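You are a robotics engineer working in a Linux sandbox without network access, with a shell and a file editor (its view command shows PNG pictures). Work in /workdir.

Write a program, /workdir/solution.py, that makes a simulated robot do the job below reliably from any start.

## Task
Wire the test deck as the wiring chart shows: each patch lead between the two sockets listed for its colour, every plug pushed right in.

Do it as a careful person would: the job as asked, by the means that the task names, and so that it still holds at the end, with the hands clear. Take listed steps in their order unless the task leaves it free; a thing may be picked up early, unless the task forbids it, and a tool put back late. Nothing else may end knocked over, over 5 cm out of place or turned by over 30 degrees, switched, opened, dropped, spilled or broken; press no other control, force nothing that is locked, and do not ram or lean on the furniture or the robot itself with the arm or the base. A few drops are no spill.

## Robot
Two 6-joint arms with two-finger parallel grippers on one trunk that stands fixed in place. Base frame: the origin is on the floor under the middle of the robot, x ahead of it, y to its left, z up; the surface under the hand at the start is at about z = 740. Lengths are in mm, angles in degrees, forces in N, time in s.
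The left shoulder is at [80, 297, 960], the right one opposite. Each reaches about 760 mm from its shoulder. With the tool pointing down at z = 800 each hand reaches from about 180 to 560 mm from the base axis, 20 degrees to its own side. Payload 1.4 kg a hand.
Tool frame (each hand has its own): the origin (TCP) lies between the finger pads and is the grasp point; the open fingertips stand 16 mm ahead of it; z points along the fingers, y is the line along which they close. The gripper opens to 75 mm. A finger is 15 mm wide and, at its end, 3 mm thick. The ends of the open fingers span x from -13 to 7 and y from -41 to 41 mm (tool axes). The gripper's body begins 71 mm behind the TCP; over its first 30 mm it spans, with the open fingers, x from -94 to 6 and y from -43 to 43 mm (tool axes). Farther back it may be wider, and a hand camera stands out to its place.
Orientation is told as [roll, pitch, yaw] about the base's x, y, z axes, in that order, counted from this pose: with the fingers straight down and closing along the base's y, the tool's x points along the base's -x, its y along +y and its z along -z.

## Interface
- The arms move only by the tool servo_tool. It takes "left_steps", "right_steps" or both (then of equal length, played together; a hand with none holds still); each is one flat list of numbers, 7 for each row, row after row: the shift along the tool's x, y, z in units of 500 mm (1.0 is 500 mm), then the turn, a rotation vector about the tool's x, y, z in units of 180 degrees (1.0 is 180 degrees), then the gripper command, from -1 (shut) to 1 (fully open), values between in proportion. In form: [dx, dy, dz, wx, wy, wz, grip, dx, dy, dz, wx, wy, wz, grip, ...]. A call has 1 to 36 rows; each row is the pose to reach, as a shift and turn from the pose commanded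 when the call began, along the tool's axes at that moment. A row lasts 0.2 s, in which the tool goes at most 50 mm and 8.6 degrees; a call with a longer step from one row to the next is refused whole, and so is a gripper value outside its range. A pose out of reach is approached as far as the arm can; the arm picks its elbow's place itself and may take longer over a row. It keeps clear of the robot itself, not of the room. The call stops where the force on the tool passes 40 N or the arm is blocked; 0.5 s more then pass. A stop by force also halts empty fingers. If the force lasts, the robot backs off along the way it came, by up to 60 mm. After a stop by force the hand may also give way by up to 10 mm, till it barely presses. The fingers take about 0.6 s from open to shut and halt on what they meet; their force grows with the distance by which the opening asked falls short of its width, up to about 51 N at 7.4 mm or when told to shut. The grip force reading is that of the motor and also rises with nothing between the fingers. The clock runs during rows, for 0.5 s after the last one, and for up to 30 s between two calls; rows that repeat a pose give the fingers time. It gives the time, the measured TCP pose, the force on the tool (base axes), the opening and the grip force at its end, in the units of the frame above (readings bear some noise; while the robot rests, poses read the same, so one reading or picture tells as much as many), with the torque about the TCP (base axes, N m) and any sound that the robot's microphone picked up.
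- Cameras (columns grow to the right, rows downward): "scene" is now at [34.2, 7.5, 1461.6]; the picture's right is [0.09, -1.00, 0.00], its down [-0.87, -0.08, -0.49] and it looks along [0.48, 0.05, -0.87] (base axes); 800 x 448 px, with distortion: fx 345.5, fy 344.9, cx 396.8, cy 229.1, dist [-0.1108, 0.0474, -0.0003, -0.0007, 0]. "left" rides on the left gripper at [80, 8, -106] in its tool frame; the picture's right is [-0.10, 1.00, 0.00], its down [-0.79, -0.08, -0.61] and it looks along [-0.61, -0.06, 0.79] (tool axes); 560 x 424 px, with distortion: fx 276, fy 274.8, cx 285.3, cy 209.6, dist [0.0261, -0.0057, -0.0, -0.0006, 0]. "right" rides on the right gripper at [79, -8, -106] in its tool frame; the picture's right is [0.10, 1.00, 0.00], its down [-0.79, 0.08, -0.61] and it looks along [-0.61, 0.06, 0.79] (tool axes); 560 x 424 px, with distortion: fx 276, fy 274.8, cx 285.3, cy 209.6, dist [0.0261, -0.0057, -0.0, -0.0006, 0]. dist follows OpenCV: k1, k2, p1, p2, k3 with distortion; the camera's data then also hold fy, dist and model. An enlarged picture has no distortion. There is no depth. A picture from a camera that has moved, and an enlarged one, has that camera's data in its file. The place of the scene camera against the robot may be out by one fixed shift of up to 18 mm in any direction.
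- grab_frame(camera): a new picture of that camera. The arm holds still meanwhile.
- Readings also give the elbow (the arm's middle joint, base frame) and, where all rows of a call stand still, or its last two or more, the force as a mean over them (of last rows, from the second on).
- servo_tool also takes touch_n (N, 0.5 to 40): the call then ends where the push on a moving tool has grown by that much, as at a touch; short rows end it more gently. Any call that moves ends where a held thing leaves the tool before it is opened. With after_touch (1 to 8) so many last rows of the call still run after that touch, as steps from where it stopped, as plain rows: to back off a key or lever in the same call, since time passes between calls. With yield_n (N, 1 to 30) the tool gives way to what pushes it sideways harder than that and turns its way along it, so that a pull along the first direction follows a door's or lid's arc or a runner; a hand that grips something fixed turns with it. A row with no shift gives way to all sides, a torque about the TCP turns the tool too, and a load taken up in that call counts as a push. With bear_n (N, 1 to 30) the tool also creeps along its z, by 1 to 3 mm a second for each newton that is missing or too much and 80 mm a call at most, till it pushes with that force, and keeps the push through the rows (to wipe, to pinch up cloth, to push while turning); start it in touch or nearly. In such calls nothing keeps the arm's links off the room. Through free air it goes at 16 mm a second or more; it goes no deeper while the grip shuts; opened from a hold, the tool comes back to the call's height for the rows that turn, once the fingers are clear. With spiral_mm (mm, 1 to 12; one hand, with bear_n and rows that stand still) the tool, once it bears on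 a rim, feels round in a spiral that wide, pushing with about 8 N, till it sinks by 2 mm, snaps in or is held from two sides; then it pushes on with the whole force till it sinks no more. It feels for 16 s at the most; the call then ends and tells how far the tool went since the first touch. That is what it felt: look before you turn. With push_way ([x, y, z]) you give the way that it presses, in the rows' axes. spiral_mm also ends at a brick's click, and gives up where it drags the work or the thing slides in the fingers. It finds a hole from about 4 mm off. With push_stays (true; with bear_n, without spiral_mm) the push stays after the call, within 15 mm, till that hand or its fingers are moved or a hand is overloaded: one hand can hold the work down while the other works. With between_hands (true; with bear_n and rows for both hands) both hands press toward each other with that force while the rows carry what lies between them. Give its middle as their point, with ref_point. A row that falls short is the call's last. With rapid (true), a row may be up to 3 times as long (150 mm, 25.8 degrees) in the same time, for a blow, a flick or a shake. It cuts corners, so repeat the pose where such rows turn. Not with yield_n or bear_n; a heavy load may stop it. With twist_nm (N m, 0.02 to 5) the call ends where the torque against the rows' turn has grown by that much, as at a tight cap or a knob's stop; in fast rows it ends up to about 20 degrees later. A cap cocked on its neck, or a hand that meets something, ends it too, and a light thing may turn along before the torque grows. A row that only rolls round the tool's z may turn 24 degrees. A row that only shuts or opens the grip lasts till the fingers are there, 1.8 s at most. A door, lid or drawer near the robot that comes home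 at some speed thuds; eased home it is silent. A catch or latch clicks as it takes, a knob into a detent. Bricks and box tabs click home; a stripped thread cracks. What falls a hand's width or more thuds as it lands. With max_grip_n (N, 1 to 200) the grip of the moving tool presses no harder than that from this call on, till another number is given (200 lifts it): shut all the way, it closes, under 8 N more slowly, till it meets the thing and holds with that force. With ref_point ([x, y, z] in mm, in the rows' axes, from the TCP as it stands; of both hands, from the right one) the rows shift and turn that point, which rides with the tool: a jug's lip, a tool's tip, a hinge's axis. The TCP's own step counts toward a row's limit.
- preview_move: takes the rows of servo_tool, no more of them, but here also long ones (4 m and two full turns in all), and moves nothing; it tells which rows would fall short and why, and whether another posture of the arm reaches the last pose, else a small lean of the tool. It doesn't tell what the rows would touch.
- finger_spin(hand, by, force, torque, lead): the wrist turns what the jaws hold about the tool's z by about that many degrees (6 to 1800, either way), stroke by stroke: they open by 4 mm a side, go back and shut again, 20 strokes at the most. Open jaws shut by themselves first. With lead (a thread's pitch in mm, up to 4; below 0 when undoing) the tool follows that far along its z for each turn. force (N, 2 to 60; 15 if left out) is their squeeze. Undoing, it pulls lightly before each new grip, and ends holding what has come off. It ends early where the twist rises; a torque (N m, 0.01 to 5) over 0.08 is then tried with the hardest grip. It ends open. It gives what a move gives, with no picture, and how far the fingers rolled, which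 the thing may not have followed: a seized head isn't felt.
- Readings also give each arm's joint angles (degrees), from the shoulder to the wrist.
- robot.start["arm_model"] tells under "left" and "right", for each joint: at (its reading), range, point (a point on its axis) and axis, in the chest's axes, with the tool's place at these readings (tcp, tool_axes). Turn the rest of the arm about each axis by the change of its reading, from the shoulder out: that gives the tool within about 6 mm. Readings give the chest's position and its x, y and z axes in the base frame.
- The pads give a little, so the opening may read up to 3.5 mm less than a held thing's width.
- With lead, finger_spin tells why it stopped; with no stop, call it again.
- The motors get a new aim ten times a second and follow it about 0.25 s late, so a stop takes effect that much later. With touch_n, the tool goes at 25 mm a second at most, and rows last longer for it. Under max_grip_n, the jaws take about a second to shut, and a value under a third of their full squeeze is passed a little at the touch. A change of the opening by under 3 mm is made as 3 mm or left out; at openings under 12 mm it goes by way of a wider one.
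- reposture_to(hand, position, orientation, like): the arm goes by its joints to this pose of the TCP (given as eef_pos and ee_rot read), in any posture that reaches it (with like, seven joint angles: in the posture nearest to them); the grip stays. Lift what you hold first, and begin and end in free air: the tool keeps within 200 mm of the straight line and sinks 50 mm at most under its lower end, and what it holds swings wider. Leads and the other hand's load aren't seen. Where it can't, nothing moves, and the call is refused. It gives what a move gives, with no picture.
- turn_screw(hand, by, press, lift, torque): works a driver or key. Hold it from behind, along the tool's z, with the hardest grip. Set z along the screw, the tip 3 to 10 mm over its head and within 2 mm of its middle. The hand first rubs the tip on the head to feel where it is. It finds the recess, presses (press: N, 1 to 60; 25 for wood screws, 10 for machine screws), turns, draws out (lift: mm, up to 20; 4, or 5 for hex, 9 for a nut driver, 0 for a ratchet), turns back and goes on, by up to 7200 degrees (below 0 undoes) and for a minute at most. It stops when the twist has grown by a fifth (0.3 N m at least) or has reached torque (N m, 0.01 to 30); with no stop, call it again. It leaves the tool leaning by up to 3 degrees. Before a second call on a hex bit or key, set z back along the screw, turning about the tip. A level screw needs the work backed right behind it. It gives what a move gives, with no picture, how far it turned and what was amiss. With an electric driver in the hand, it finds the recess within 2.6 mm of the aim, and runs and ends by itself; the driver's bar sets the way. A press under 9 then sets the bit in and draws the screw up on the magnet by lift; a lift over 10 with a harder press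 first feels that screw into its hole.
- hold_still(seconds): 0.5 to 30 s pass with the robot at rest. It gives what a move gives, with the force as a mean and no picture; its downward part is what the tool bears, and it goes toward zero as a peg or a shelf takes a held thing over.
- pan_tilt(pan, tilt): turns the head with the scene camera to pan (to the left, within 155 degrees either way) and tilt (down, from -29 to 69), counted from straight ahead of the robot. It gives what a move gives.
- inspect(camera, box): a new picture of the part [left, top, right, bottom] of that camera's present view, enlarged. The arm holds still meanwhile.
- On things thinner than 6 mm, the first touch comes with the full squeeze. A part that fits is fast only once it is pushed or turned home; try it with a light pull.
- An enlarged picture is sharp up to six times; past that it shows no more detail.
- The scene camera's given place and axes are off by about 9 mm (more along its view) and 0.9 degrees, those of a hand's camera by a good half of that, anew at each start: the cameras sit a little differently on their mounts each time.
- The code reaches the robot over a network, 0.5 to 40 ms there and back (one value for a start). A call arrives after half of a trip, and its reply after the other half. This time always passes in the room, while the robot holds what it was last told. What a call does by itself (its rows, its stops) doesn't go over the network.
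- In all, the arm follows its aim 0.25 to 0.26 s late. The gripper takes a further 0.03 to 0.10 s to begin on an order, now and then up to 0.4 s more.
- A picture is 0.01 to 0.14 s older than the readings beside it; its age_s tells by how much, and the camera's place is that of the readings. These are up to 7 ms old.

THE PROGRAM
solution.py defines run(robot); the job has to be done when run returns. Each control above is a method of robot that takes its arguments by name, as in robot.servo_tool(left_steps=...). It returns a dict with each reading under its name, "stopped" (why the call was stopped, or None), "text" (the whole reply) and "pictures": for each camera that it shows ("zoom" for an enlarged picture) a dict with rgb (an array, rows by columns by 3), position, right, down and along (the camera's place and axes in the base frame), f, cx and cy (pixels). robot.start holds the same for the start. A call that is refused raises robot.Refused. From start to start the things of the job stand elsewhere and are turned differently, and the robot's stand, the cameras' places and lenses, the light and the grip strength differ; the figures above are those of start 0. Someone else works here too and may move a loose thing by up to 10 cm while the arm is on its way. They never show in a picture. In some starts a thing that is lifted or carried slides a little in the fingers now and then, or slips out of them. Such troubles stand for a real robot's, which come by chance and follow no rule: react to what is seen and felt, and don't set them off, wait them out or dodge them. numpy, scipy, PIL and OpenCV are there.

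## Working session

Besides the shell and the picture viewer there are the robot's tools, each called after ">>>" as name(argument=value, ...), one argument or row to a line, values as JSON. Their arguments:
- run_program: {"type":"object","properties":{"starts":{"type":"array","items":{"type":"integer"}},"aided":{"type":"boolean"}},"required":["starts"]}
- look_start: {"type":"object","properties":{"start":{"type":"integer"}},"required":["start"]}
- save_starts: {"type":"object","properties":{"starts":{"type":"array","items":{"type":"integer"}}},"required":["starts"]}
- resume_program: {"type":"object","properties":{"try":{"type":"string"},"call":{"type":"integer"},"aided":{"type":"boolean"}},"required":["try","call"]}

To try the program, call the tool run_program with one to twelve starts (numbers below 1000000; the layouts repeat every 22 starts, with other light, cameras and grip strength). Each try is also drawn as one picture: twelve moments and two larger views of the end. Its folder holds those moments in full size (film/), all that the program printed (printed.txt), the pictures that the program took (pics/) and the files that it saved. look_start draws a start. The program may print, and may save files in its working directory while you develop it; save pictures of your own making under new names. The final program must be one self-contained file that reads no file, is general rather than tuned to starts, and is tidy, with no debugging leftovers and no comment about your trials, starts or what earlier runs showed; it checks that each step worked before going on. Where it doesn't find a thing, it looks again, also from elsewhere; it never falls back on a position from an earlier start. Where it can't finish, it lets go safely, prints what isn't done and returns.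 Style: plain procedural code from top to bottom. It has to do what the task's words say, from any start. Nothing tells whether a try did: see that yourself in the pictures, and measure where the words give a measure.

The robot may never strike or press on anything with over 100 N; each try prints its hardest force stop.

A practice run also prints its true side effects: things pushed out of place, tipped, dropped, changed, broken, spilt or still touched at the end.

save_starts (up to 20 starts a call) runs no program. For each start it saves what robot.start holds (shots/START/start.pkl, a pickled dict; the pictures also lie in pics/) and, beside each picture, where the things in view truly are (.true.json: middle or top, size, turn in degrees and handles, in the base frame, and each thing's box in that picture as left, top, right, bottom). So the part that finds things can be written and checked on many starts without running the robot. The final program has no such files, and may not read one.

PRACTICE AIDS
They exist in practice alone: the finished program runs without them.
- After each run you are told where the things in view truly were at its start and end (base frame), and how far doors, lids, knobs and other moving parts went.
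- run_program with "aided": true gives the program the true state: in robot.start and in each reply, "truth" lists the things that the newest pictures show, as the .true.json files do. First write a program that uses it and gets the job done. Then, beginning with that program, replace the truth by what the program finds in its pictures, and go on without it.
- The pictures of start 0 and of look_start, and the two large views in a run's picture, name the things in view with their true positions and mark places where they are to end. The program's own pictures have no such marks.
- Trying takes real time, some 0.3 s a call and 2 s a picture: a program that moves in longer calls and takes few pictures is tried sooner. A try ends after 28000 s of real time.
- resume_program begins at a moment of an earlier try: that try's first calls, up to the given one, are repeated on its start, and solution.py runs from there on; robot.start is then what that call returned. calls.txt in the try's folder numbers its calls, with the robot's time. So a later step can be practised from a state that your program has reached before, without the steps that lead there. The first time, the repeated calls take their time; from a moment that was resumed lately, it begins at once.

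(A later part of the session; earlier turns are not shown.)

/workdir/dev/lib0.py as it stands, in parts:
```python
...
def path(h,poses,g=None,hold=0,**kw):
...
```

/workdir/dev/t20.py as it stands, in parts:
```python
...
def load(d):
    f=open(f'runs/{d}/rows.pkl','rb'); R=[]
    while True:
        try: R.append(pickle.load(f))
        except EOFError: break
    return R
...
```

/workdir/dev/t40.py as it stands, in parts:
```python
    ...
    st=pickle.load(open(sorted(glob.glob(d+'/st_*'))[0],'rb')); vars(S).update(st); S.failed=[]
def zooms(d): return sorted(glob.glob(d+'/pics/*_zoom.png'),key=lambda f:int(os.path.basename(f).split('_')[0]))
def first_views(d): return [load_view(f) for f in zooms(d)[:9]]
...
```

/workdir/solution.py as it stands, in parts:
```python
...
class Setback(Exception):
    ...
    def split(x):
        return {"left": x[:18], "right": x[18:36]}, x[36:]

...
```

>>> run_program(
  starts=[100,101,102,103,104,105,106,107,108,109,110,111],
  aided=false,
)

```text
start 100: the program ran to its end; ended at 2137 s after 1203 calls; force stops 0; side effects: none; picture: runs/040_start100/film.png
truly, at the start (base frame, mm): blue patch lead middle [482.0, 497.0, 750.0]; blue banana plug middle [389.0, 464.0, 746.0], turned -52.0 degrees; blue banana plug middle [420.0, 423.0, 746.0], turned -52.0 degrees; red patch lead middle [421.0, 404.0, 743.0]; red banana plug middle [323.0, 389.0, 746.0], turned -66.0 degrees; red banana plug middle [344.0, 341.0, 746.0], turned -66.0 degrees; white patch lead middle [477.0, -209.0, 743.0]; white banana plug middle [383.0, -178.0, 746.0], turned -93.0 degrees; white banana plug middle [380.0, -229.0, 746.0], turned -93.0 degrees; yellow patch lead middle [369.0, -291.0, 743.0];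 yellow banana plug middle [292.0, -227.0, 746.0], turned -114.0 degrees; yellow banana plug middle [271.0, -274.0, 746.0], turned -114.0 degrees; purple patch lead middle [704.0, 388.0, 743.0]; purple banana plug middle [618.0, 438.0, 746.0], turned -105.0 degrees; purple banana plug middle [604.0, 388.0, 746.0], turned -105.0 degrees; black patch lead middle [639.0, 306.0, 743.0]
truly, at the end (base frame, mm): blue patch lead middle [437.0, -128.0, 809.0]; blue banana plug middle [375.0, -89.0, 781.0], turned -119.0 degrees; blue banana plug middle [475.0, -89.0, 781.0], turned -91.0 degrees; red patch lead middle [422.0, 186.0, 804.0]; red banana plug middle [475.0, 175.0, 781.0], turned -134.0 degrees; red banana plug middle [375.0, 131.0, 781.0], turned -54.0 degrees; white patch lead middle [434.0, 185.0, 810.0]; white banana plug middle [375.0, 175.0, 781.0], turned -15.0 degrees; white banana plug middle [475.0, 131.0, 781.0], turned 15.0 degrees; yellow patch lead middle [440.0, 16.0, 803.0]; yellow banana plug middle [375.0, -1.0, 781.0], turned 57.0 degrees; yellow banana plug middle [475.0, 43.0, 781.0], turned 61.0 degrees; purple patch lead middle [517.0, 26.0, 831.0]; purple banana plug middle [475.0, -45.0, 781.0], turned -76.0 degrees; purple banana plug middle [475.0, 87.0, 781.0], turned -40.0 degrees; black patch lead middle [430.0, 264.0, 811.0]
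Setback with the purple lead: the left hand can't reach [599. 401. 822.].
Setback with the purple lead: its plug couldn't be turned upright.

start 101: the program ran to its end; ended at 1842 s after 1017 calls; force stops 1, the hardest at 69 N; side effects: none; picture: runs/040_start101/film.png
truly, at the start (base frame, mm): blue patch lead middle [448.0, 321.0, 743.0]; blue banana plug middle [361.0, 368.0, 746.0], turned -104.0 degrees; blue banana plug middle [348.0, 318.0, 746.0], turned -104.0 degrees; red patch lead middle [352.0, 172.0, 743.0]; red banana plug middle [277.0, 145.0, 746.0], turned -79.0 degrees; red banana plug middle [286.0, 94.0, 746.0], turned -79.0 degrees; white patch lead middle [497.0, -329.0, 743.0]; white banana plug middle [413.0, -276.0, 746.0], turned -107.0 degrees; white banana plug middle [397.0, -326.0, 746.0], turned -107.0 degrees; yellow patch lead middle [381.0, -340.0, 743.0]; yellow banana plug middle [288.0, -296.0, 746.0], turned -75.0 degrees; yellow banana plug middle [302.0, -346.0, 746.0], turned -75.0 degrees; purple patch lead middle [710.0, 273.0, 744.0]; purple banana plug middle [615.0, 300.0, 746.0], turned -89.0 degrees; purple banana plug middle [614.0, 246.0, 746.0], turned -90.0 degrees; black patch lead middle [633.0, 229.0, 743.0]
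truly, at the end (base frame, mm): blue patch lead middle [449.0, -223.0, 793.0]; blue banana plug middle [376.0, -189.0, 782.0], turned -120.0 degrees; blue banana plug middle [475.0, -189.0, 781.0], turned -76.0 degrees; red patch lead middle [445.0, 73.0, 799.0]; red banana plug middle [475.0, 75.0, 781.0], turned 49.0 degrees; red banana plug middle [375.0, 31.0, 781.0], turned -50.0 degrees; white patch lead middle [423.0, 83.0, 821.0]; white banana plug middle [475.0, 31.0, 781.0], turned 165.0 degrees; white banana plug middle [375.0, 75.0, 781.0], turned -41.0 degrees; yellow patch lead middle [423.0, -118.0, 805.0]; yellow banana plug middle [475.0, -57.0, 781.0], turned -170.0 degrees; yellow banana plug middle [375.0, -101.0, 781.0], turned -116.0 degrees; purple patch lead middle [491.0, -102.0, 809.0]; purple banana plug middle [475.0, -13.0, 781.0], turned -157.0 degrees; purple banana plug middle [475.0, -145.0, 781.0], turned -170.0 degrees; black patch lead middle [443.0, 144.0, 794.0]
Setback with the orange lead: its plug isn't between the fingers.

start 102: the program ran to its end; ended at 1967 s after 1066 calls; force stops 1, the hardest at 40 N; side effects: none; picture: runs/040_start102/film.png
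truly, at the start (base frame, mm): blue patch lead middle [404.0, 392.0, 743.0]; blue banana plug middle [305.0, 398.0, 746.0], turned -79.0 degrees; blue banana plug middle [315.0, 348.0, 746.0], turned -79.0 degrees; red patch lead middle [534.0, 345.0, 743.0]; red banana plug middle [437.0, 325.0, 746.0], turned -63.0 degrees; red banana plug middle [460.0, 279.0, 746.0], turned -65.0 degrees; white patch lead middle [484.0, -265.0, 743.0]; white banana plug middle [403.0, -244.0, 746.0], turned -99.0 degrees; white banana plug middle [394.0, -295.0, 746.0], turned -99.0 degrees; yellow patch lead middle [375.0, -336.0, 743.0]; yellow banana plug middle [275.0, -330.0, 746.0], turned -76.0 degrees; yellow banana plug middle [287.0, -380.0, 746.0], turned -76.0 degrees; purple patch lead middle [658.0, 399.0, 743.0]; purple banana plug middle [565.0, 432.0, 746.0], turned -93.0 degrees; purple banana plug middle [560.0, 365.0, 746.0], turned -84.0 degrees; black patch lead middle [626.0, 275.0, 743.0]
truly, at the end (base frame, mm): blue patch lead middle [466.0, -117.0, 809.0]; blue banana plug middle [375.0, -139.0, 781.0], turned -105.0 degrees; blue banana plug middle [475.0, -139.0, 781.0], turned 34.0 degrees; red patch lead middle [422.0, 101.0, 814.0]; red banana plug middle [375.0, 81.0, 781.0], turned -54.0 degrees; red banana plug middle [475.0, 125.0, 781.0], turned -17.0 degrees; white patch lead middle [429.0, 129.0, 824.0]; white banana plug middle [475.0, 81.0, 781.0], turned 160.0 degrees; white banana plug middle [375.0, 125.0, 781.0], turned -58.0 degrees; yellow patch lead middle [439.0, -73.0, 829.0]; yellow banana plug middle [475.0, -7.0, 781.0], turned 151.0 degrees; yellow banana plug middle [375.0, -51.0, 781.0], turned -111.0 degrees;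 purple patch lead middle [462.0, -49.0, 806.0]; purple banana plug middle [475.0, -95.0, 781.0], turned -153.0 degrees; purple banana plug middle [475.0, 37.0, 781.0], turned 64.0 degrees; black patch lead middle [434.0, 213.0, 804.0]
Setback with the orange lead: its plug couldn't be turned upright.

start 103: the program ran to its end; ended at 1760 s after 997 calls; force stops 0; side effects: none; picture: runs/040_start103/film.png
truly, at the start (base frame, mm): blue patch lead middle [334.0, 343.0, 743.0]; blue banana plug middle [240.0, 375.0, 746.0], turned -94.0 degrees; blue banana plug middle [237.0, 324.0, 746.0], turned -94.0 degrees; red patch lead middle [350.0, 216.0, 743.0]; red banana plug middle [264.0, 265.0, 746.0], turned -104.0 degrees; red banana plug middle [251.0, 215.0, 746.0], turned -104.0 degrees; white patch lead middle [430.0, -316.0, 742.0]; white banana plug middle [360.0, -310.0, 746.0], turned -81.0 degrees; white banana plug middle [368.0, -361.0, 746.0], turned -81.0 degrees; yellow patch lead middle [375.0, -444.0, 743.0]; yellow banana plug middle [286.0, -399.0, 746.0], turned -102.0 degrees; yellow banana plug middle [275.0, -450.0, 746.0], turned -102.0 degrees; purple patch lead middle [678.0, 280.0, 743.0]; purple banana plug middle [607.0, 349.0, 746.0], turned -119.0 degrees; purple banana plug middle [581.0, 304.0, 746.0], turned -119.0 degrees; black patch lead middle [570.0, 185.0, 743.0]
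truly, at the end (base frame, mm): blue patch lead middle [369.0, -228.0, 782.0]; blue banana plug middle [325.0, -189.0, 781.0], turned -126.0 degrees; blue banana plug middle [425.0, -189.0, 781.0], turned 44.0 degrees; red patch lead middle [398.0, 86.0, 795.0]; red banana plug middle [425.0, 75.0, 781.0], turned -38.0 degrees; red banana plug middle [325.0, 31.0, 781.0], turned -49.0 degrees; white patch lead middle [384.0, 61.0, 811.0]; white banana plug middle [325.0, 75.0, 781.0], turned -118.0 degrees; white banana plug middle [425.0, 31.0, 781.0], turned -180.0 degrees; yellow patch lead middle [377.0, -115.0, 812.0]; yellow banana plug middle [325.0, -101.0, 781.0], turned -119.0 degrees; yellow banana plug middle [425.0, -57.0, 781.0], turned 22.0 degrees; purple patch lead middle [440.0, -97.0, 801.0]; purple banana plug middle [425.0, -145.0, 781.0], turned 119.0 degrees; purple banana plug middle [425.0, -13.0, 781.0], turned 44.0 degrees; black patch lead middle [389.0, 162.0, 797.0]
Setback with the orange lead: its plug isn't between the fingers.

start 104: the program ran to its end; ended at 2119 s after 1166 calls; force stops 1, the hardest at 40 N; side effects: none; picture: runs/040_start104/film.png
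truly, at the start (base frame, mm): blue patch lead middle [437.0, 231.0, 743.0]; blue banana plug middle [367.0, 302.0, 746.0], turned -120.0 degrees; blue banana plug middle [341.0, 257.0, 746.0], turned -120.0 degrees; red patch lead middle [399.0, 169.0, 742.0]; red banana plug middle [314.0, 214.0, 746.0], turned -84.0 degrees; red banana plug middle [320.0, 163.0, 746.0], turned -84.0 degrees; white patch lead middle [386.0, -358.0, 743.0]; white banana plug middle [310.0, -332.0, 746.0], turned -112.0 degrees; white banana plug middle [291.0, -380.0, 746.0], turned -112.0 degrees; yellow patch lead middle [471.0, -382.0, 743.0]; yellow banana plug middle [377.0, -349.0, 746.0], turned -94.0 degrees; yellow banana plug middle [373.0, -401.0, 746.0], turned -94.0 degrees; purple patch lead middle [574.0, 330.0, 743.0]; purple banana plug middle [478.0, 304.0, 746.0], turned -59.0 degrees; purple banana plug middle [505.0, 259.0, 746.0], turned -60.0 degrees; black patch lead middle [558.0, 158.0, 743.0]
truly, at the end (base frame, mm): blue patch lead middle [373.0, -280.0, 797.0]; blue banana plug middle [325.0, -239.0, 781.0], turned -128.0 degrees; blue banana plug middle [425.0, -239.0, 781.0], turned 40.0 degrees; red patch lead middle [411.0, -11.0, 796.0]; red banana plug middle [425.0, 25.0, 781.0], turned 174.0 degrees; red banana plug middle [325.0, -19.0, 781.0], turned -54.0 degrees; white patch lead middle [392.0, 48.0, 822.0]; white banana plug middle [325.0, 25.0, 781.0], turned -121.0 degrees; white banana plug middle [425.0, -19.0, 783.0], turned -165.0 degrees; yellow patch lead middle [386.0, -175.0, 818.0]; yellow banana plug middle [425.0, -107.0, 781.0], turned 115.0 degrees; yellow banana plug middle [325.0, -151.0, 781.0], turned -118.0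 degrees; purple patch lead middle [428.0, -159.0, 803.0]; purple banana plug middle [425.0, -195.0, 781.0], turned -173.0 degrees; purple banana plug middle [425.0, -63.0, 781.0], turned 44.0 degrees; black patch lead middle [379.0, 117.0, 813.0]
Setback with the black lead: its plug isn't between the fingers.
Setback with the black lead: a move was stopped.
Setback with the orange lead: something is in the right hand's way.
Setback with the orange lead: something is in the right hand's way.
Setback with the orange lead: something is in the right hand's way.

start 105: the program ran to its end; ended at 1778 s after 1020 calls; force stops 1, the hardest at 40 N; side effects: none; picture: runs/040_start105/film.png
truly, at the start (base frame, mm): blue patch lead middle [453.0, 465.0, 743.0]; blue banana plug middle [354.0, 471.0, 746.0], turned -79.0 degrees; blue banana plug middle [364.0, 420.0, 746.0], turned -79.0 degrees; red patch lead middle [363.0, 284.0, 743.0]; red banana plug middle [275.0, 265.0, 746.0], turned -76.0 degrees; red banana plug middle [287.0, 215.0, 746.0], turned -76.0 degrees; white patch lead middle [491.0, -290.0, 743.0]; white banana plug middle [399.0, -251.0, 746.0], turned -98.0 degrees; white banana plug middle [392.0, -303.0, 746.0], turned -98.0 degrees; yellow patch lead middle [386.0, -162.0, 743.0]; yellow banana plug middle [288.0, -176.0, 746.0], turned -61.0 degrees; yellow banana plug middle [313.0, -221.0, 746.0], turned -61.0 degrees; purple patch lead middle [662.0, 440.0, 743.0]; purple banana plug middle [582.0, 499.0, 746.0], turned -112.0 degrees; purple banana plug middle [563.0, 451.0, 746.0], turned -112.0 degrees; black patch lead middle [726.0, 329.0, 743.0]
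truly, at the end (base frame, mm): blue patch lead middle [441.0, -127.0, 808.0]; blue banana plug middle [375.0, -89.0, 781.0], turned -109.0 degrees; blue banana plug middle [475.0, -89.0, 781.0], turned -70.0 degrees; red patch lead middle [418.0, 197.0, 811.0]; red banana plug middle [375.0, 131.0, 781.0], turned -53.0 degrees; red banana plug middle [475.0, 175.0, 781.0], turned 111.0 degrees; white patch lead middle [430.0, 190.0, 826.0]; white banana plug middle [475.0, 131.0, 781.0], turned 154.0 degrees; white banana plug middle [375.0, 175.0, 781.0], turned -60.0 degrees; yellow patch lead middle [465.0, 9.0, 809.0]; yellow banana plug middle [375.0, -1.0, 781.0], turned -91.0 degrees; yellow banana plug middle [475.0, 43.0, 781.0], turned -60.0 degrees; purple patch lead middle [456.0, 31.0, 807.0]; purple banana plug middle [475.0, -45.0, 781.0], turned 151.0 degrees; purple banana plug middle [475.0, 87.0, 781.0], turned -23.0 degrees; black patch lead middle [441.0, 249.0, 795.0]
Setback with the yellow lead: a move was stopped.

start 106: the program ran to its end; ended at 2002 s after 1072 calls; force stops 0; side effects: none; picture: runs/040_start106/film.png
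truly, at the start (base frame, mm): blue patch lead middle [407.0, 447.0, 743.0]; blue banana plug middle [310.0, 466.0, 746.0], turned -86.0 degrees; blue banana plug middle [314.0, 414.0, 746.0], turned -86.0 degrees; red patch lead middle [476.0, 320.0, 743.0]; red banana plug middle [377.0, 329.0, 746.0], turned -80.0 degrees; red banana plug middle [386.0, 278.0, 746.0], turned -81.0 degrees; white patch lead middle [372.0, -236.0, 743.0]; white banana plug middle [302.0, -166.0, 746.0], turned -120.0 degrees; white banana plug middle [276.0, -211.0, 746.0], turned -120.0 degrees; yellow patch lead middle [518.0, -343.0, 743.0]; yellow banana plug middle [439.0, -282.0, 746.0], turned -113.0 degrees; yellow banana plug middle [419.0, -330.0, 746.0], turned -113.0 degrees; purple patch lead middle [739.0, 368.0, 743.0]; purple banana plug middle [641.0, 388.0, 746.0], turned -86.0 degrees; purple banana plug middle [645.0, 336.0, 746.0], turned -86.0 degrees; black patch lead middle [656.0, 340.0, 743.0]
truly, at the end (base frame, mm): blue patch lead middle [441.0, -125.0, 804.0]; blue banana plug middle [375.0, -89.0, 781.0], turned -104.0 degrees; blue banana plug middle [475.0, -89.0, 781.0], turned -86.0 degrees; red patch lead middle [432.0, 178.0, 804.0]; red banana plug middle [375.0, 131.0, 781.0], turned -45.0 degrees; red banana plug middle [475.0, 175.0, 781.0], turned 74.0 degrees; white patch lead middle [443.0, 186.0, 808.0]; white banana plug middle [375.0, 175.0, 781.0], turned -87.0 degrees; white banana plug middle [475.0, 131.0, 781.0], turned 87.0 degrees; yellow patch lead middle [429.0, -17.0, 815.0]; yellow banana plug middle [475.0, 43.0, 781.0], turned 143.0 degrees; yellow banana plug middle [375.0, -1.0, 781.0], turned -110.0 degrees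; purple patch lead middle [501.0, 25.0, 830.0]; purple banana plug middle [475.0, 87.0, 781.0], turned 56.0 degrees; purple banana plug middle [475.0, -45.0, 781.0], turned -93.0 degrees; black patch lead middle [454.0, 244.0, 813.0]

start 107: the program ran to its end; ended at 2183 s after 1195 calls; force stops 0; side effects: none; picture: runs/040_start107/film.png
truly, at the start (base frame, mm): blue patch lead middle [426.0, 490.0, 743.0]; blue banana plug middle [338.0, 537.0, 746.0], turned -103.0 degrees; blue banana plug middle [327.0, 486.0, 746.0], turned -103.0 degrees; red patch lead middle [434.0, 359.0, 743.0]; red banana plug middle [365.0, 429.0, 746.0], turned -119.0 degrees; red banana plug middle [338.0, 386.0, 746.0], turned -122.0 degrees; white patch lead middle [526.0, -168.0, 743.0]; white banana plug middle [455.0, -149.0, 746.0], turned -106.0 degrees; white banana plug middle [441.0, -199.0, 746.0], turned -106.0 degrees; yellow patch lead middle [428.0, -233.0, 743.0]; yellow banana plug middle [352.0, -168.0, 746.0], turned -113.0 degrees; yellow banana plug middle [332.0, -215.0, 746.0], turned -113.0 degrees; purple patch lead middle [704.0, 444.0, 743.0]; purple banana plug middle [621.0, 500.0, 746.0], turned -109.0 degrees; purple banana plug middle [605.0, 450.0, 746.0], turned -109.0 degrees; black patch lead middle [720.0, 350.0, 744.0]
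truly, at the end (base frame, mm): blue patch lead middle [519.0, -37.0, 803.0]; blue banana plug middle [425.0, -39.0, 781.0], turned -126.0 degrees; blue banana plug middle [525.0, -39.0, 781.0], turned -60.0 degrees; red patch lead middle [485.0, 229.0, 808.0]; red banana plug middle [425.0, 181.0, 781.0], turned -56.0 degrees; red banana plug middle [525.0, 225.0, 781.0], turned 107.0 degrees; white patch lead middle [490.0, 235.0, 822.0]; white banana plug middle [525.0, 181.0, 781.0], turned 48.0 degrees; white banana plug middle [425.0, 225.0, 781.0], turned -62.0 degrees; yellow patch lead middle [484.0, 97.0, 802.0]; yellow banana plug middle [525.0, 93.0, 781.0], turned 162.0 degrees; yellow banana plug middle [425.0, 49.0, 781.0], turned -56.0 degrees; purple patch lead middle [574.0, 74.0, 815.0]; purple banana plug middle [525.0, 5.0, 781.0], turned -151.0 degrees; purple banana plug middle [525.0, 137.0, 781.0], turned 173.0 degrees; black patch lead middle [478.0, 312.0, 810.0]
Setback with the yellow lead: something is in the left hand's way.
Setback with the blue lead: its plug isn't between the fingers.

start 108: the program ran to its end; ended at 1978 s after 1068 calls; force stops 0; side effects: none; picture: runs/040_start108/film.png
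truly, at the start (base frame, mm): blue patch lead middle [457.0, 419.0, 743.0]; blue banana plug middle [359.0, 401.0, 746.0], turned -65.0 degrees; blue banana plug middle [382.0, 355.0, 746.0], turned -65.0 degrees; red patch lead middle [419.0, 223.0, 743.0]; red banana plug middle [334.0, 223.0, 746.0], turned -95.0 degrees; red banana plug middle [330.0, 172.0, 746.0], turned -95.0 degrees; white patch lead middle [427.0, -278.0, 743.0]; white banana plug middle [346.0, -220.0, 746.0], turned -111.0 degrees; white banana plug middle [328.0, -269.0, 746.0], turned -111.0 degrees; yellow patch lead middle [525.0, -344.0, 743.0]; yellow banana plug middle [435.0, -332.0, 746.0], turned -57.0 degrees; yellow banana plug middle [462.0, -374.0, 746.0], turned -58.0 degrees; purple patch lead middle [725.0, 419.0, 743.0]; purple banana plug middle [628.0, 443.0, 746.0], turned -89.0 degrees; purple banana plug middle [629.0, 391.0, 746.0], turned -89.0 degrees; orange patch lead middle [654.0, -231.0, 743.0]
truly, at the end (base frame, mm): blue patch lead middle [494.0, -173.0, 802.0]; blue banana plug middle [425.0, -139.0, 781.0], turned -108.0 degrees; blue banana plug middle [525.0, -139.0, 781.0], turned -66.0 degrees; red patch lead middle [464.0, 127.0, 804.0]; red banana plug middle [525.0, 125.0, 781.0], turned -20.0 degrees; red banana plug middle [425.0, 81.0, 781.0], turned -52.0 degrees; white patch lead middle [488.0, 135.0, 822.0]; white banana plug middle [525.0, 81.0, 781.0], turned 157.0 degrees; white banana plug middle [425.0, 125.0, 781.0], turned -56.0 degrees; yellow patch lead middle [510.0, -40.0, 817.0]; yellow banana plug middle [425.0, -51.0, 781.0], turned -105.0 degrees; yellow banana plug middle [525.0, -7.0, 781.0], turned 154.0 degrees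; purple patch lead middle [530.0, -19.0, 798.0]; purple banana plug middle [525.0, 37.0, 781.0], turned 61.0 degrees; purple banana plug middle [525.0, -95.0, 781.0], turned -12.0 degrees; black patch lead middle [486.0, 197.0, 794.0]
Setback with the yellow lead: the right hand can't reach [507. -19. 926.].

start 109: the program ran to its end; ended at 1833 s after 1034 calls; force stops 0; side effects: none; picture: runs/040_start109/film.png
truly, at the start (base frame, mm): blue patch lead middle [479.0, 336.0, 743.0]; blue banana plug middle [401.0, 398.0, 746.0], turned -113.0 degrees; blue banana plug middle [381.0, 350.0, 746.0], turned -113.0 degrees; red patch lead middle [411.0, 248.0, 743.0]; red banana plug middle [324.0, 286.0, 746.0], turned -107.0 degrees; red banana plug middle [309.0, 237.0, 746.0], turned -107.0 degrees; white patch lead middle [384.0, -281.0, 743.0]; white banana plug middle [301.0, -226.0, 746.0], turned -108.0 degrees; white banana plug middle [285.0, -275.0, 746.0], turned -108.0 degrees; yellow patch lead middle [495.0, -328.0, 743.0]; yellow banana plug middle [425.0, -253.0, 746.0], turned -103.0 degrees; yellow banana plug middle [413.0, -303.0, 746.0], turned -103.0 degrees; purple patch lead middle [708.0, 377.0, 743.0]; purple banana plug middle [618.0, 419.0, 746.0], turned -100.0 degrees; purple banana plug middle [609.0, 368.0, 746.0], turned -100.0 degrees; black patch lead middle [612.0, 327.0, 743.0]
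truly, at the end (base frame, mm): blue patch lead middle [443.0, -176.0, 807.0]; blue banana plug middle [375.0, -139.0, 781.0], turned -111.0 degrees; blue banana plug middle [475.0, -139.0, 781.0], turned -78.0 degrees; red patch lead middle [418.0, 140.0, 806.0]; red banana plug middle [475.0, 125.0, 781.0], turned -152.0 degrees; red banana plug middle [375.0, 81.0, 781.0], turned -39.0 degrees; white patch lead middle [427.0, 138.0, 824.0]; white banana plug middle [475.0, 81.0, 781.0], turned 174.0 degrees; white banana plug middle [375.0, 125.0, 781.0], turned -60.0 degrees; yellow patch lead middle [436.0, -62.0, 827.0]; yellow banana plug middle [475.0, -7.0, 781.0], turned -142.0 degrees; yellow banana plug middle [375.0, -51.0, 781.0], turned -120.0 degrees; purple patch lead middle [475.0, -52.0, 804.0]; purple banana plug middle [475.0, -95.0, 781.0], turned -144.0 degrees; purple banana plug middle [475.0, 37.0, 781.0], turned 23.0 degrees; black patch lead middle [435.0, 209.0, 804.0]

start 110: the program ran to its end; ended at 1778 s after 1017 calls; force stops 0; side effects: none; picture: runs/040_start110/film.png
truly, at the start (base frame, mm): blue patch lead middle [514.0, 423.0, 743.0]; blue banana plug middle [436.0, 484.0, 746.0], turned -113.0 degrees; blue banana plug middle [416.0, 436.0, 746.0], turned -113.0 degrees; red patch lead middle [368.0, 391.0, 743.0]; red banana plug middle [273.0, 423.0, 746.0], turned -94.0 degrees; red banana plug middle [270.0, 371.0, 746.0], turned -94.0 degrees; white patch lead middle [366.0, -228.0, 743.0]; white banana plug middle [303.0, -151.0, 746.0], turned -126.0 degrees; white banana plug middle [273.0, -193.0, 746.0], turned -126.0 degrees; yellow patch lead middle [429.0, -280.0, 744.0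]; yellow banana plug middle [345.0, -230.0, 746.0], turned -105.0 degrees; yellow banana plug middle [327.0, -282.0, 746.0], turned -104.0 degrees; purple patch lead middle [625.0, 510.0, 743.0]; purple banana plug middle [527.0, 523.0, 746.0], turned -82.0 degrees; purple banana plug middle [534.0, 471.0, 746.0], turned -82.0 degrees; black patch lead middle [693.0, 356.0, 743.0]
truly, at the end (base frame, mm): blue patch lead middle [436.0, -79.0, 811.0]; blue banana plug middle [375.0, -39.0, 781.0], turned -112.0 degrees; blue banana plug middle [475.0, -39.0, 781.0], turned -52.0 degrees; red patch lead middle [420.0, 242.0, 805.0]; red banana plug middle [475.0, 225.0, 781.0], turned -119.0 degrees; red banana plug middle [375.0, 182.0, 781.0], turned -48.0 degrees; white patch lead middle [424.0, 210.0, 804.0]; white banana plug middle [375.0, 225.0, 781.0], turned -47.0 degrees; white banana plug middle [475.0, 181.0, 781.0], turned 47.0 degrees; yellow patch lead middle [434.0, 90.0, 802.0]; yellow banana plug middle [375.0, 49.0, 781.0], turned 30.0 degrees; yellow banana plug middle [475.0, 93.0, 781.0], turned 2.0 degrees; purple patch lead middle [458.0, 82.0, 807.0]; purple banana plug middle [475.0, 5.0, 781.0], turned 131.0 degrees; purple banana plug middle [475.0, 137.0, 781.0], turned -17.0 degrees; black patch lead middle [439.0, 320.0, 825.0]
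Setback with the white lead: the left hand can't reach [ 303. -146.  805.].

start 111: the program ran to its end; ended at 2213 s after 1236 calls; force stops 0; side effects: none; picture: runs/040_start111/film.png
truly, at the start (base frame, mm): blue patch lead middle [386.0, 398.0, 743.0]; blue banana plug middle [289.0, 420.0, 746.0], turned -87.0 degrees; blue banana plug middle [291.0, 368.0, 746.0], turned -88.0 degrees; red patch lead middle [472.0, 241.0, 743.0]; red banana plug middle [396.0, 297.0, 746.0], turned -120.0 degrees; red banana plug middle [370.0, 253.0, 746.0], turned -120.0 degrees; white patch lead middle [399.0, -225.0, 743.0]; white banana plug middle [305.0, -193.0, 746.0], turned -94.0 degrees; white banana plug middle [301.0, -245.0, 746.0], turned -94.0 degrees; yellow patch lead middle [528.0, -390.0, 743.0]; yellow banana plug middle [441.0, -343.0, 746.0], turned -103.0 degrees; yellow banana plug middle [429.0, -394.0, 746.0], turned -103.0 degrees; purple patch lead middle [516.0, 386.0, 744.0]; purple banana plug middle [418.0, 392.0, 746.0], turned -80.0 degrees; purple banana plug middle [427.0, 341.0, 746.0], turned -80.0 degrees; black patch lead middle [607.0, 364.0, 743.0]
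truly, at the end (base frame, mm): blue patch lead middle [437.0, -189.0, 802.0]; blue banana plug middle [375.0, -139.0, 781.0], turned 39.0 degrees; blue banana plug middle [475.0, -139.0, 781.0], turned -84.0 degrees; red patch lead middle [417.0, 133.0, 819.0]; red banana plug middle [375.0, 81.0, 781.0], turned -53.0 degrees; red banana plug middle [475.0, 125.0, 781.0], turned -17.0 degrees; white patch lead middle [437.0, 125.0, 813.0]; white banana plug middle [475.0, 81.0, 781.0], turned -175.0 degrees; white banana plug middle [375.0, 125.0, 781.0], turned -59.0 degrees; yellow patch lead middle [438.0, -63.0, 821.0]; yellow banana plug middle [375.0, -51.0, 781.0], turned -120.0 degrees; yellow banana plug middle [475.0, -7.0, 781.0], turned 20.0 degrees; purple patch lead middle [478.0, -48.0, 807.0]; purple banana plug middle [475.0, -95.0, 781.0], turned -148.0 degrees; purple banana plug middle [475.0, 37.0, 781.0], turned 63.0 degrees; black patch lead middle [430.0, 200.0, 789.0]
Setback with the white lead: its plug isn't between the fingers.
Setback with the orange lead: something is in the right hand's way.
Setback with the orange lead: it wasn't where it had been seen.
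Setback with the orange lead: it wasn't where it had been seen.
```

```bash
cd /workdir && cmp solution.py dev/sol_040.py && ls runs/040_start104 runs/040_start104/film && cat dev/mont.py && python3 - <<'E'
import glob,os,cv2,numpy as np
ims=[]
for s in range(100,112):
    d='runs/040_start%d'%s
    f=sorted(glob.glob(d+'/pics/*_zoom.png'),key=lambda f:int(os.path.basename(f).split('_')[0]))[-1]
    im=cv2.imread(f); print(s,f,im.shape); im=cv2.resize(im,(900,504)); cv2.putText(im,str(s),(8,30),0,1,(0,255,255),2); ims.append(im)
for k in range(2):
    cv2.imwrite('dev/end%d.png'%k,np.vstack([np.hstack(ims[6*k+2*r:6*k+2*r+2]) for r in range(3)]))
E
```

```text
runs/040_start104:
calls.txt
film
film.png
pics
printed.txt
solution.py

runs/040_start104/film:
00_0s.png
01_47s.png
02_105s.png
03_208s.png
04_327s.png
05_509s.png
06_737s.png
07_910s.png
08_1120s.png
09_1456s.png
10_1801s.png
11_2119s.png
import sys,cv2,numpy as np
d=sys.argv[1]; cols=int(sys.argv[2]); w=int(sys.argv[3]); ims=[]
for n in sys.argv[4:]:
    im=cv2.imread(f'{d}/{n}.png' if not n.endswith('.png') and not n.endswith('.jpg') else (n if n.startswith('/') else f'{d}/{n}'))
    if im is None: print('missing',n); continue
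    im=cv2.resize(im,(w,int(im.shape[0]*w/im.shape[1])),interpolation=cv2.INTER_AREA)
    cv2.putText(im,n.split('/')[-1],(4,14),0,.5,(0,255,255),1); ims.append(im)
rows=[]
for i in range(0,len(ims),cols):
    r=ims[i:i+cols]; H=max(x.shape[0] for x in r)
    r=[np.pad(x,((0,H-x.shape[0]),(0,0),(0,0))) for x in r]+[np.zeros((H,w,3),np.uint8)]*(cols-len(r))
    rows.append(np.hstack(r))
cv2.imwrite('/workdir/dev/v.png',np.vstack(rows))
100 runs/040_start100/pics/1273_zoom.png (448, 800, 3)
101 runs/040_start101/pics/1084_zoom.png (448, 800, 3)
102 runs/040_start102/pics/1134_zoom.png (448, 800, 3)
103 runs/040_start103/pics/1062_zoom.png (448, 800, 3)
104 runs/040_start104/pics/1234_zoom.png (448, 800, 3)
105 runs/040_start105/pics/1087_zoom.png (448, 800, 3)
106 runs/040_start106/pics/1139_zoom.png (448, 800, 3)
107 runs/040_start107/pics/1266_zoom.png (448, 800, 3)
108 runs/040_start108/pics/1135_zoom.png (448, 800, 3)
109 runs/040_start109/pics/1099_zoom.png (448, 800, 3)
110 runs/040_start110/pics/1082_zoom.png (448, 800, 3)
111 runs/040_start111/pics/1304_zoom.png (448, 800, 3)
```

View /workdir/dev/end0.png

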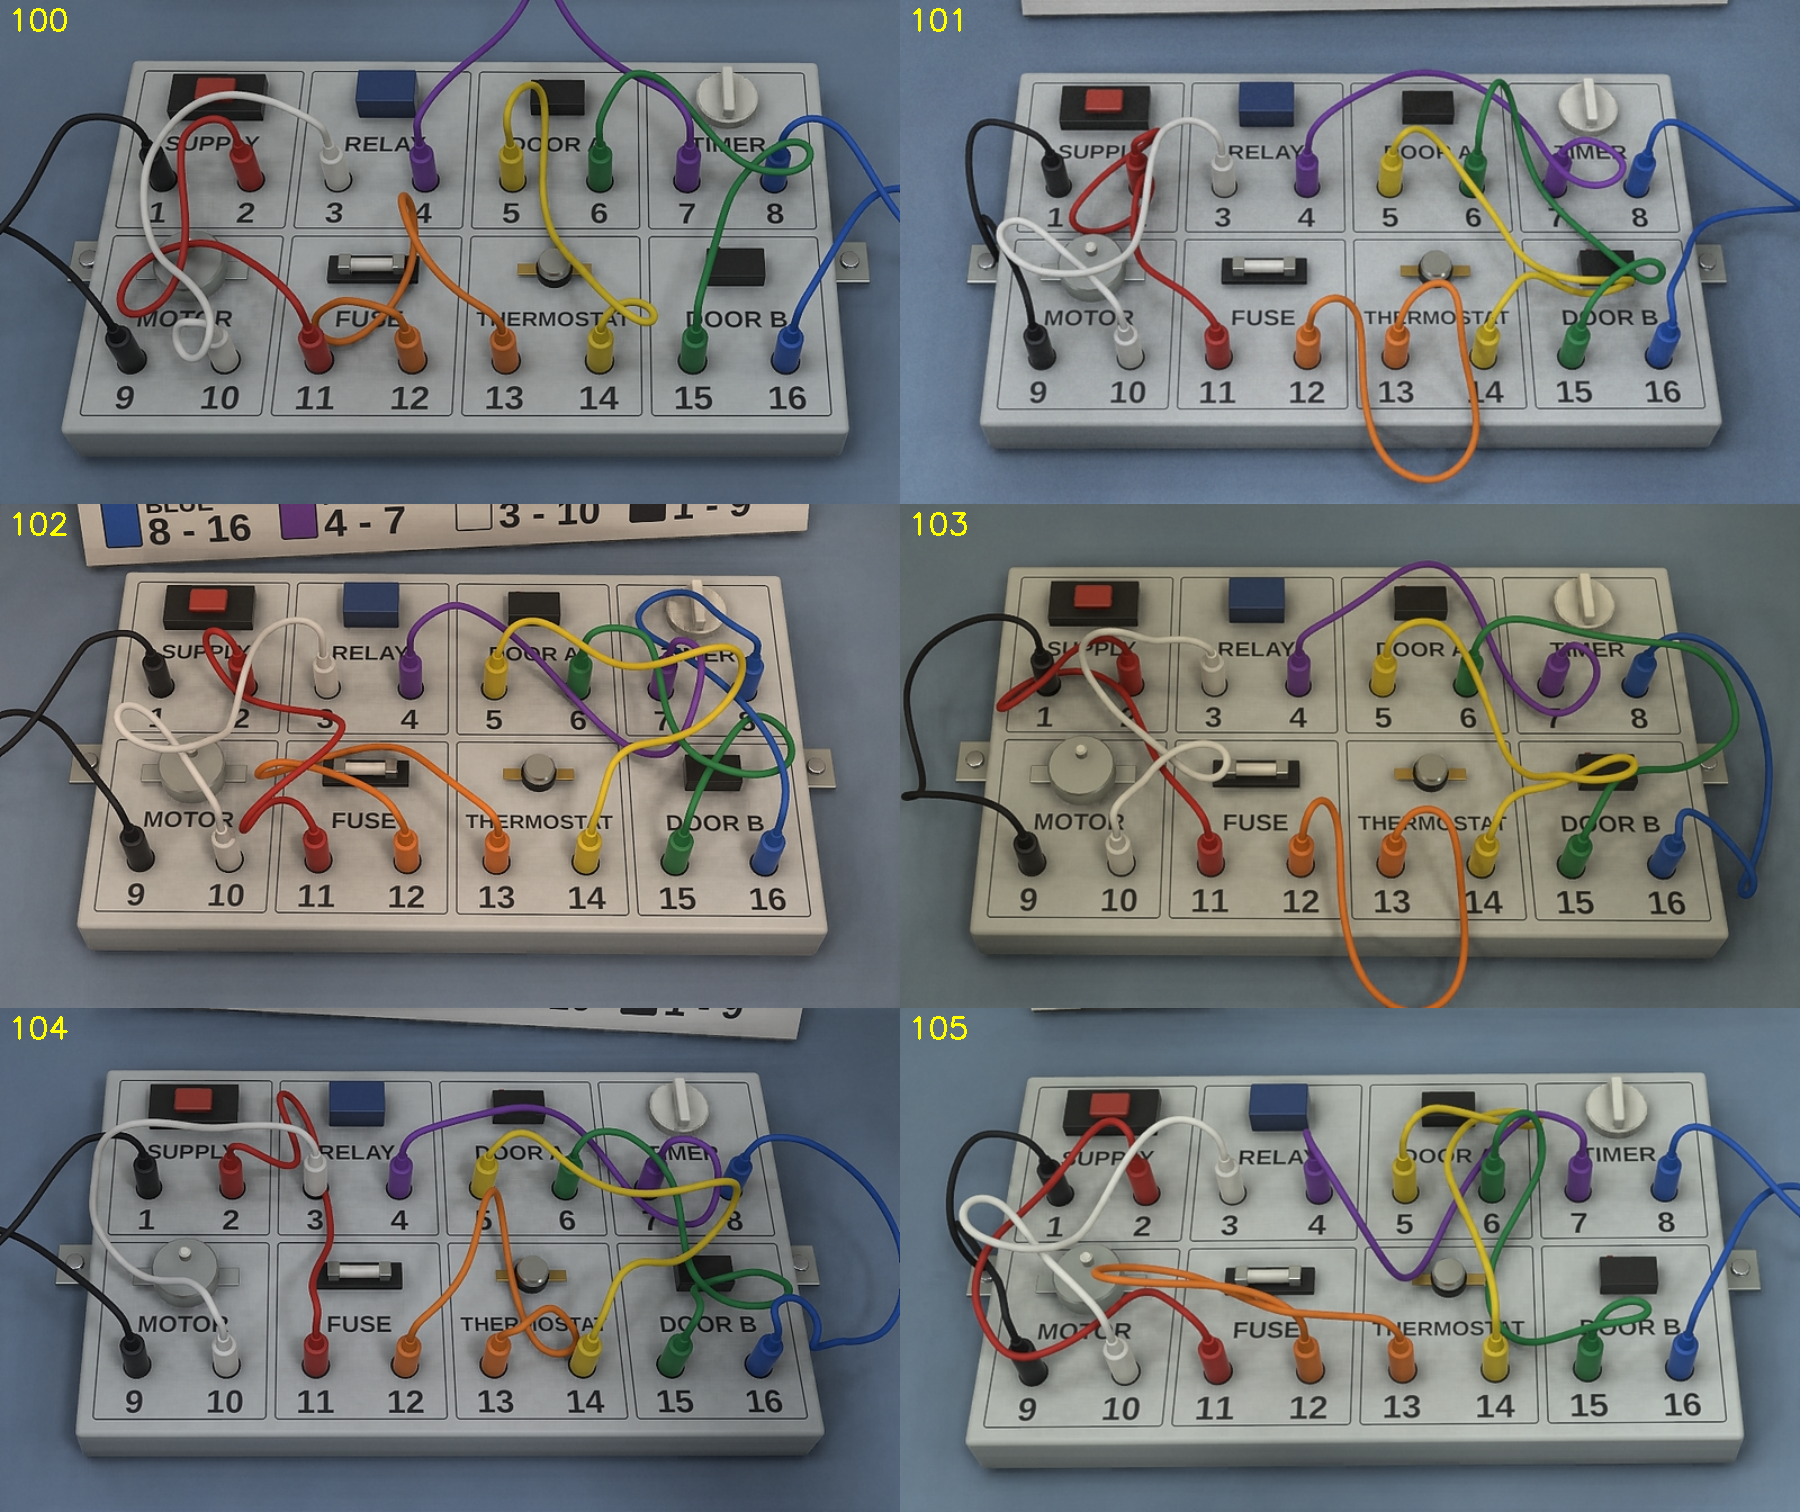

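View /workdir/dev/end1.png

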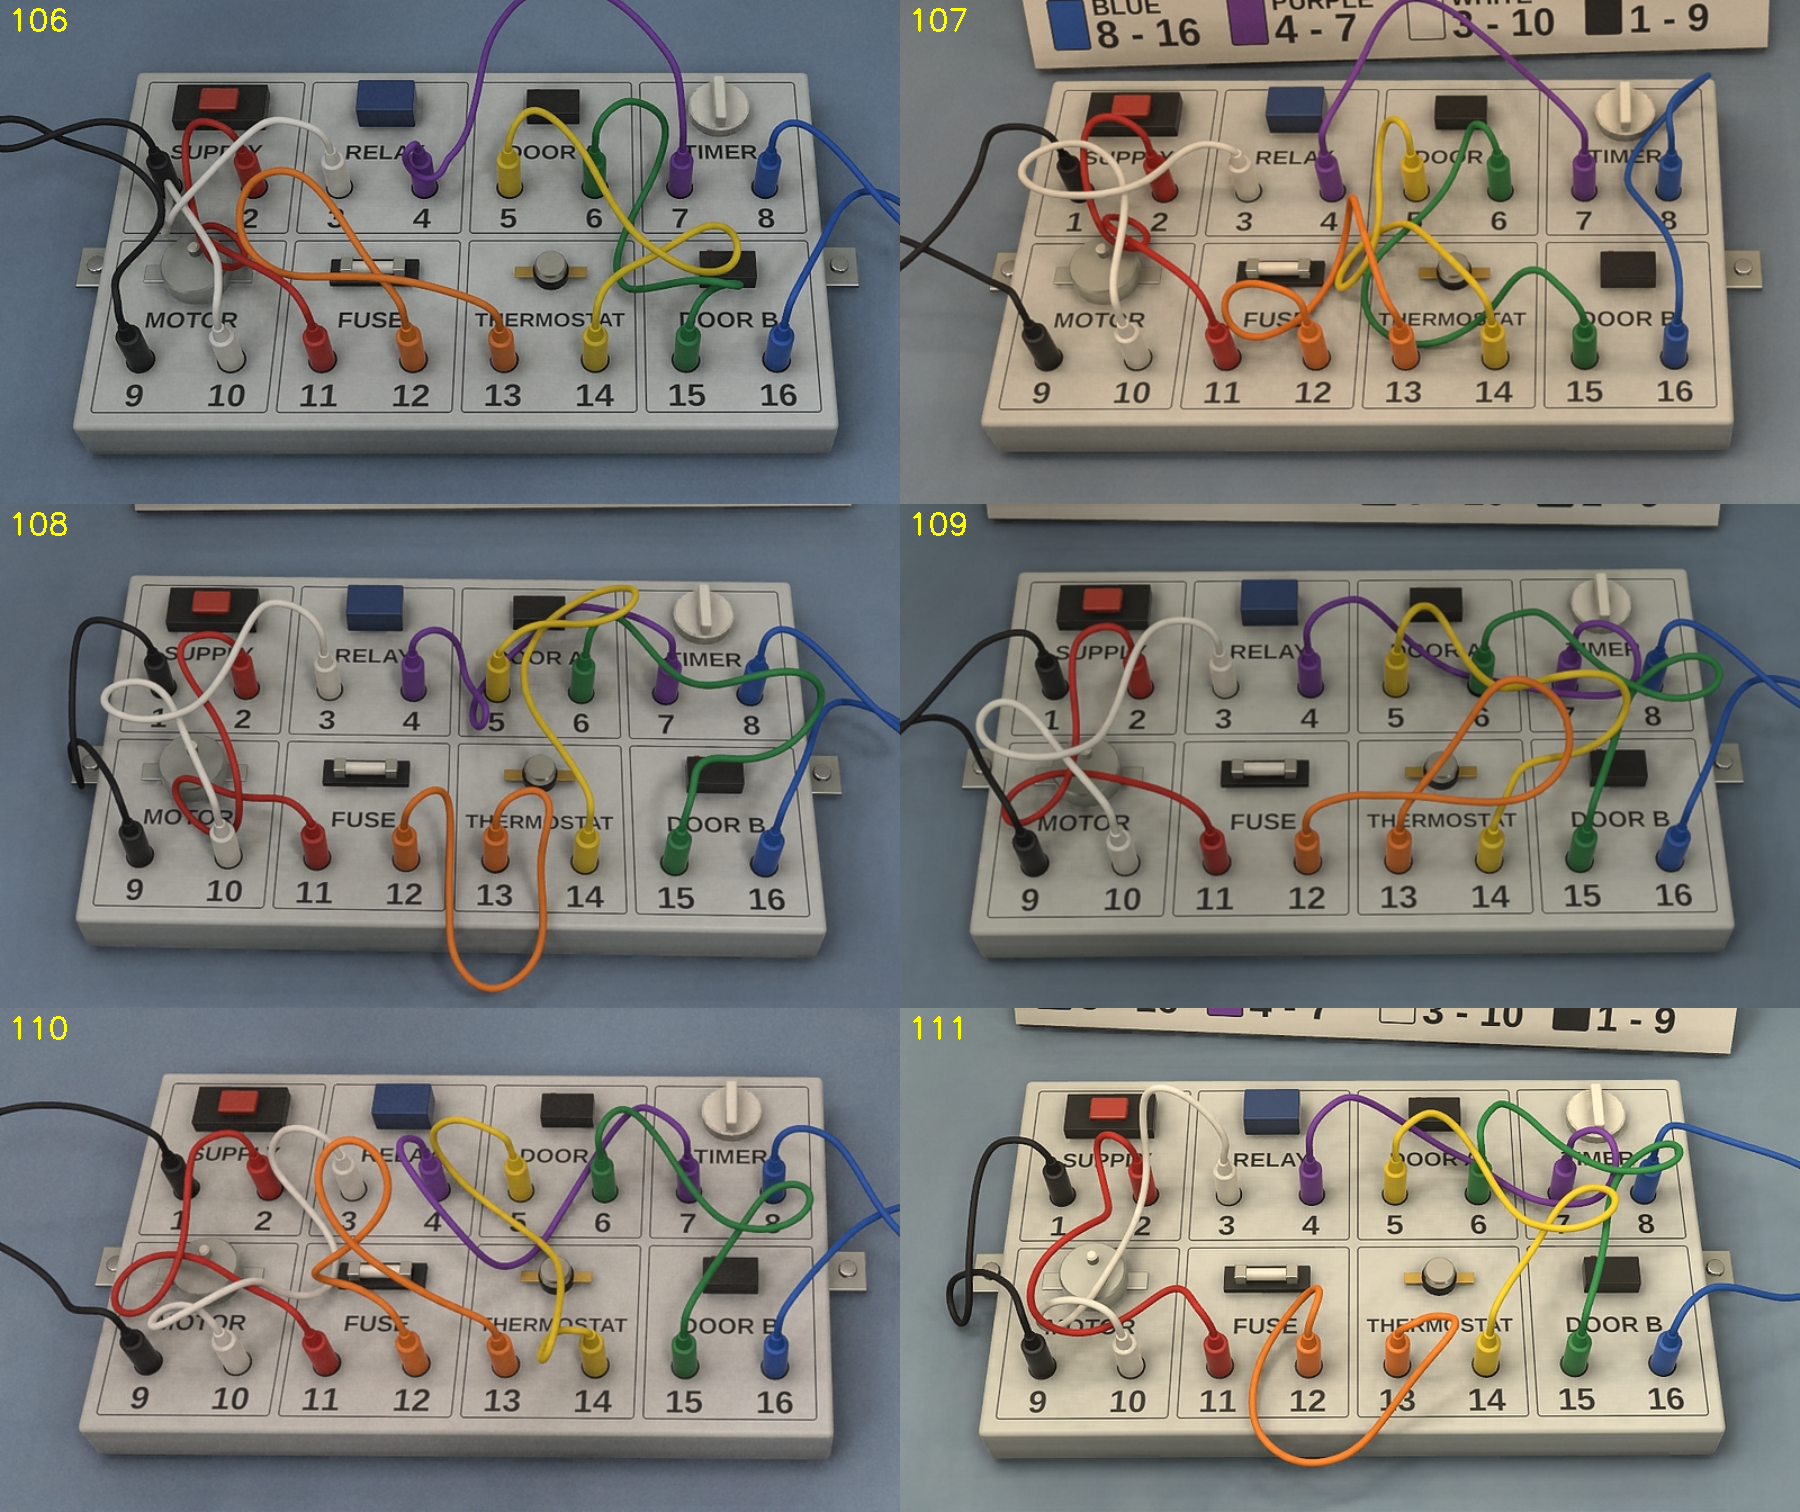

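```bash
cd /workdir && cat runs/040_start101/printed.txt; echo; awk '$4!="servo_tool" && $4!="inspect" && $4!="grab_frame" && $4!="pan_tilt"' runs/040_start101/calls.txt | head; awk 'NF>4' runs/040_start101/calls.txt | head; ls runs/040_start101/pics | head -8; python3 - <<'E'
import glob,os,cv2,json,numpy as np
d='runs/040_start104'
im=cv2.imread(d+'/pics/1234_zoom.png')[90:200,230:340]; cv2.imwrite('dev/z104.png',cv2.resize(im,None,fx=6,fy=6,interpolation=cv2.INTER_CUBIC))
print(json.load(open(d+'/pics/1234_zoom.json')))
print([l.split()[:2] for l in open(d+'/calls.txt') if 'inspect' in l and 880<float(l.split()[1])<1250])
E
```

```text
Setback with the orange lead: its plug isn't between the fingers.

000_left.json
000_left.png
000_right.json
000_right.png
000_scene.json
000_scene.png
004_scene.json
004_scene.png
{'position': [39.3, -0.1, 1465.9], 'right': [-0.0014, -1.0, 0.0], 'down': [-0.8474, 0.0012, -0.531], 'along': [0.531, -0.0007, -0.8474], 'f': 1356.0, 'cx': 302.0, 'cy': 90.1, 'age_s': 0.026}
[['517', '883.5'], ['528', '905.2'], ['532', '914.5'], ['533', '914.6'], ['549', '957.5'], ['551', '958.5'], ['552', '958.6'], ['553', '958.6'], ['555', '959.6'], ['556', '959.6'], ['557', '959.6'], ['559', '962.5'], ['561', '963.8'], ['575', '999.6'], ['576', '999.6'], ['577', '999.7'], ['579', '1004.3'], ['581', '1005.6'], ['593', '1038.0'], ['604', '1060.1'], ['621', '1090.2'], ['625', '1098.8'], ['626', '1099.0'], ['636', '1119.6'], ['637', '1119.6'], ['638', '1119.7'], ['640', '1123.7'], ['642', '1124.9'], ['651', '1143.9'], ['663', '1168.7'], ['667', '1178.3'], ['668', '1178.5'], ['680', '1204.9'], ['682', '1205.9'], ['683', '1205.9'], ['684', '1205.9'], ['686', '1206.9'], ['687', '1206.9'], ['688', '1207.0'], ['690', '1209.7'], ['691', '1209.8'], ['692', '1209.8'],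 ['693', '1209.8'], ['694', '1209.8'], ['695', '1209.9'], ['696', '1209.9'], ['697', '1210.0'], ['698', '1210.0'], ['700', '1215.3'], ['702', '1216.8']]
```

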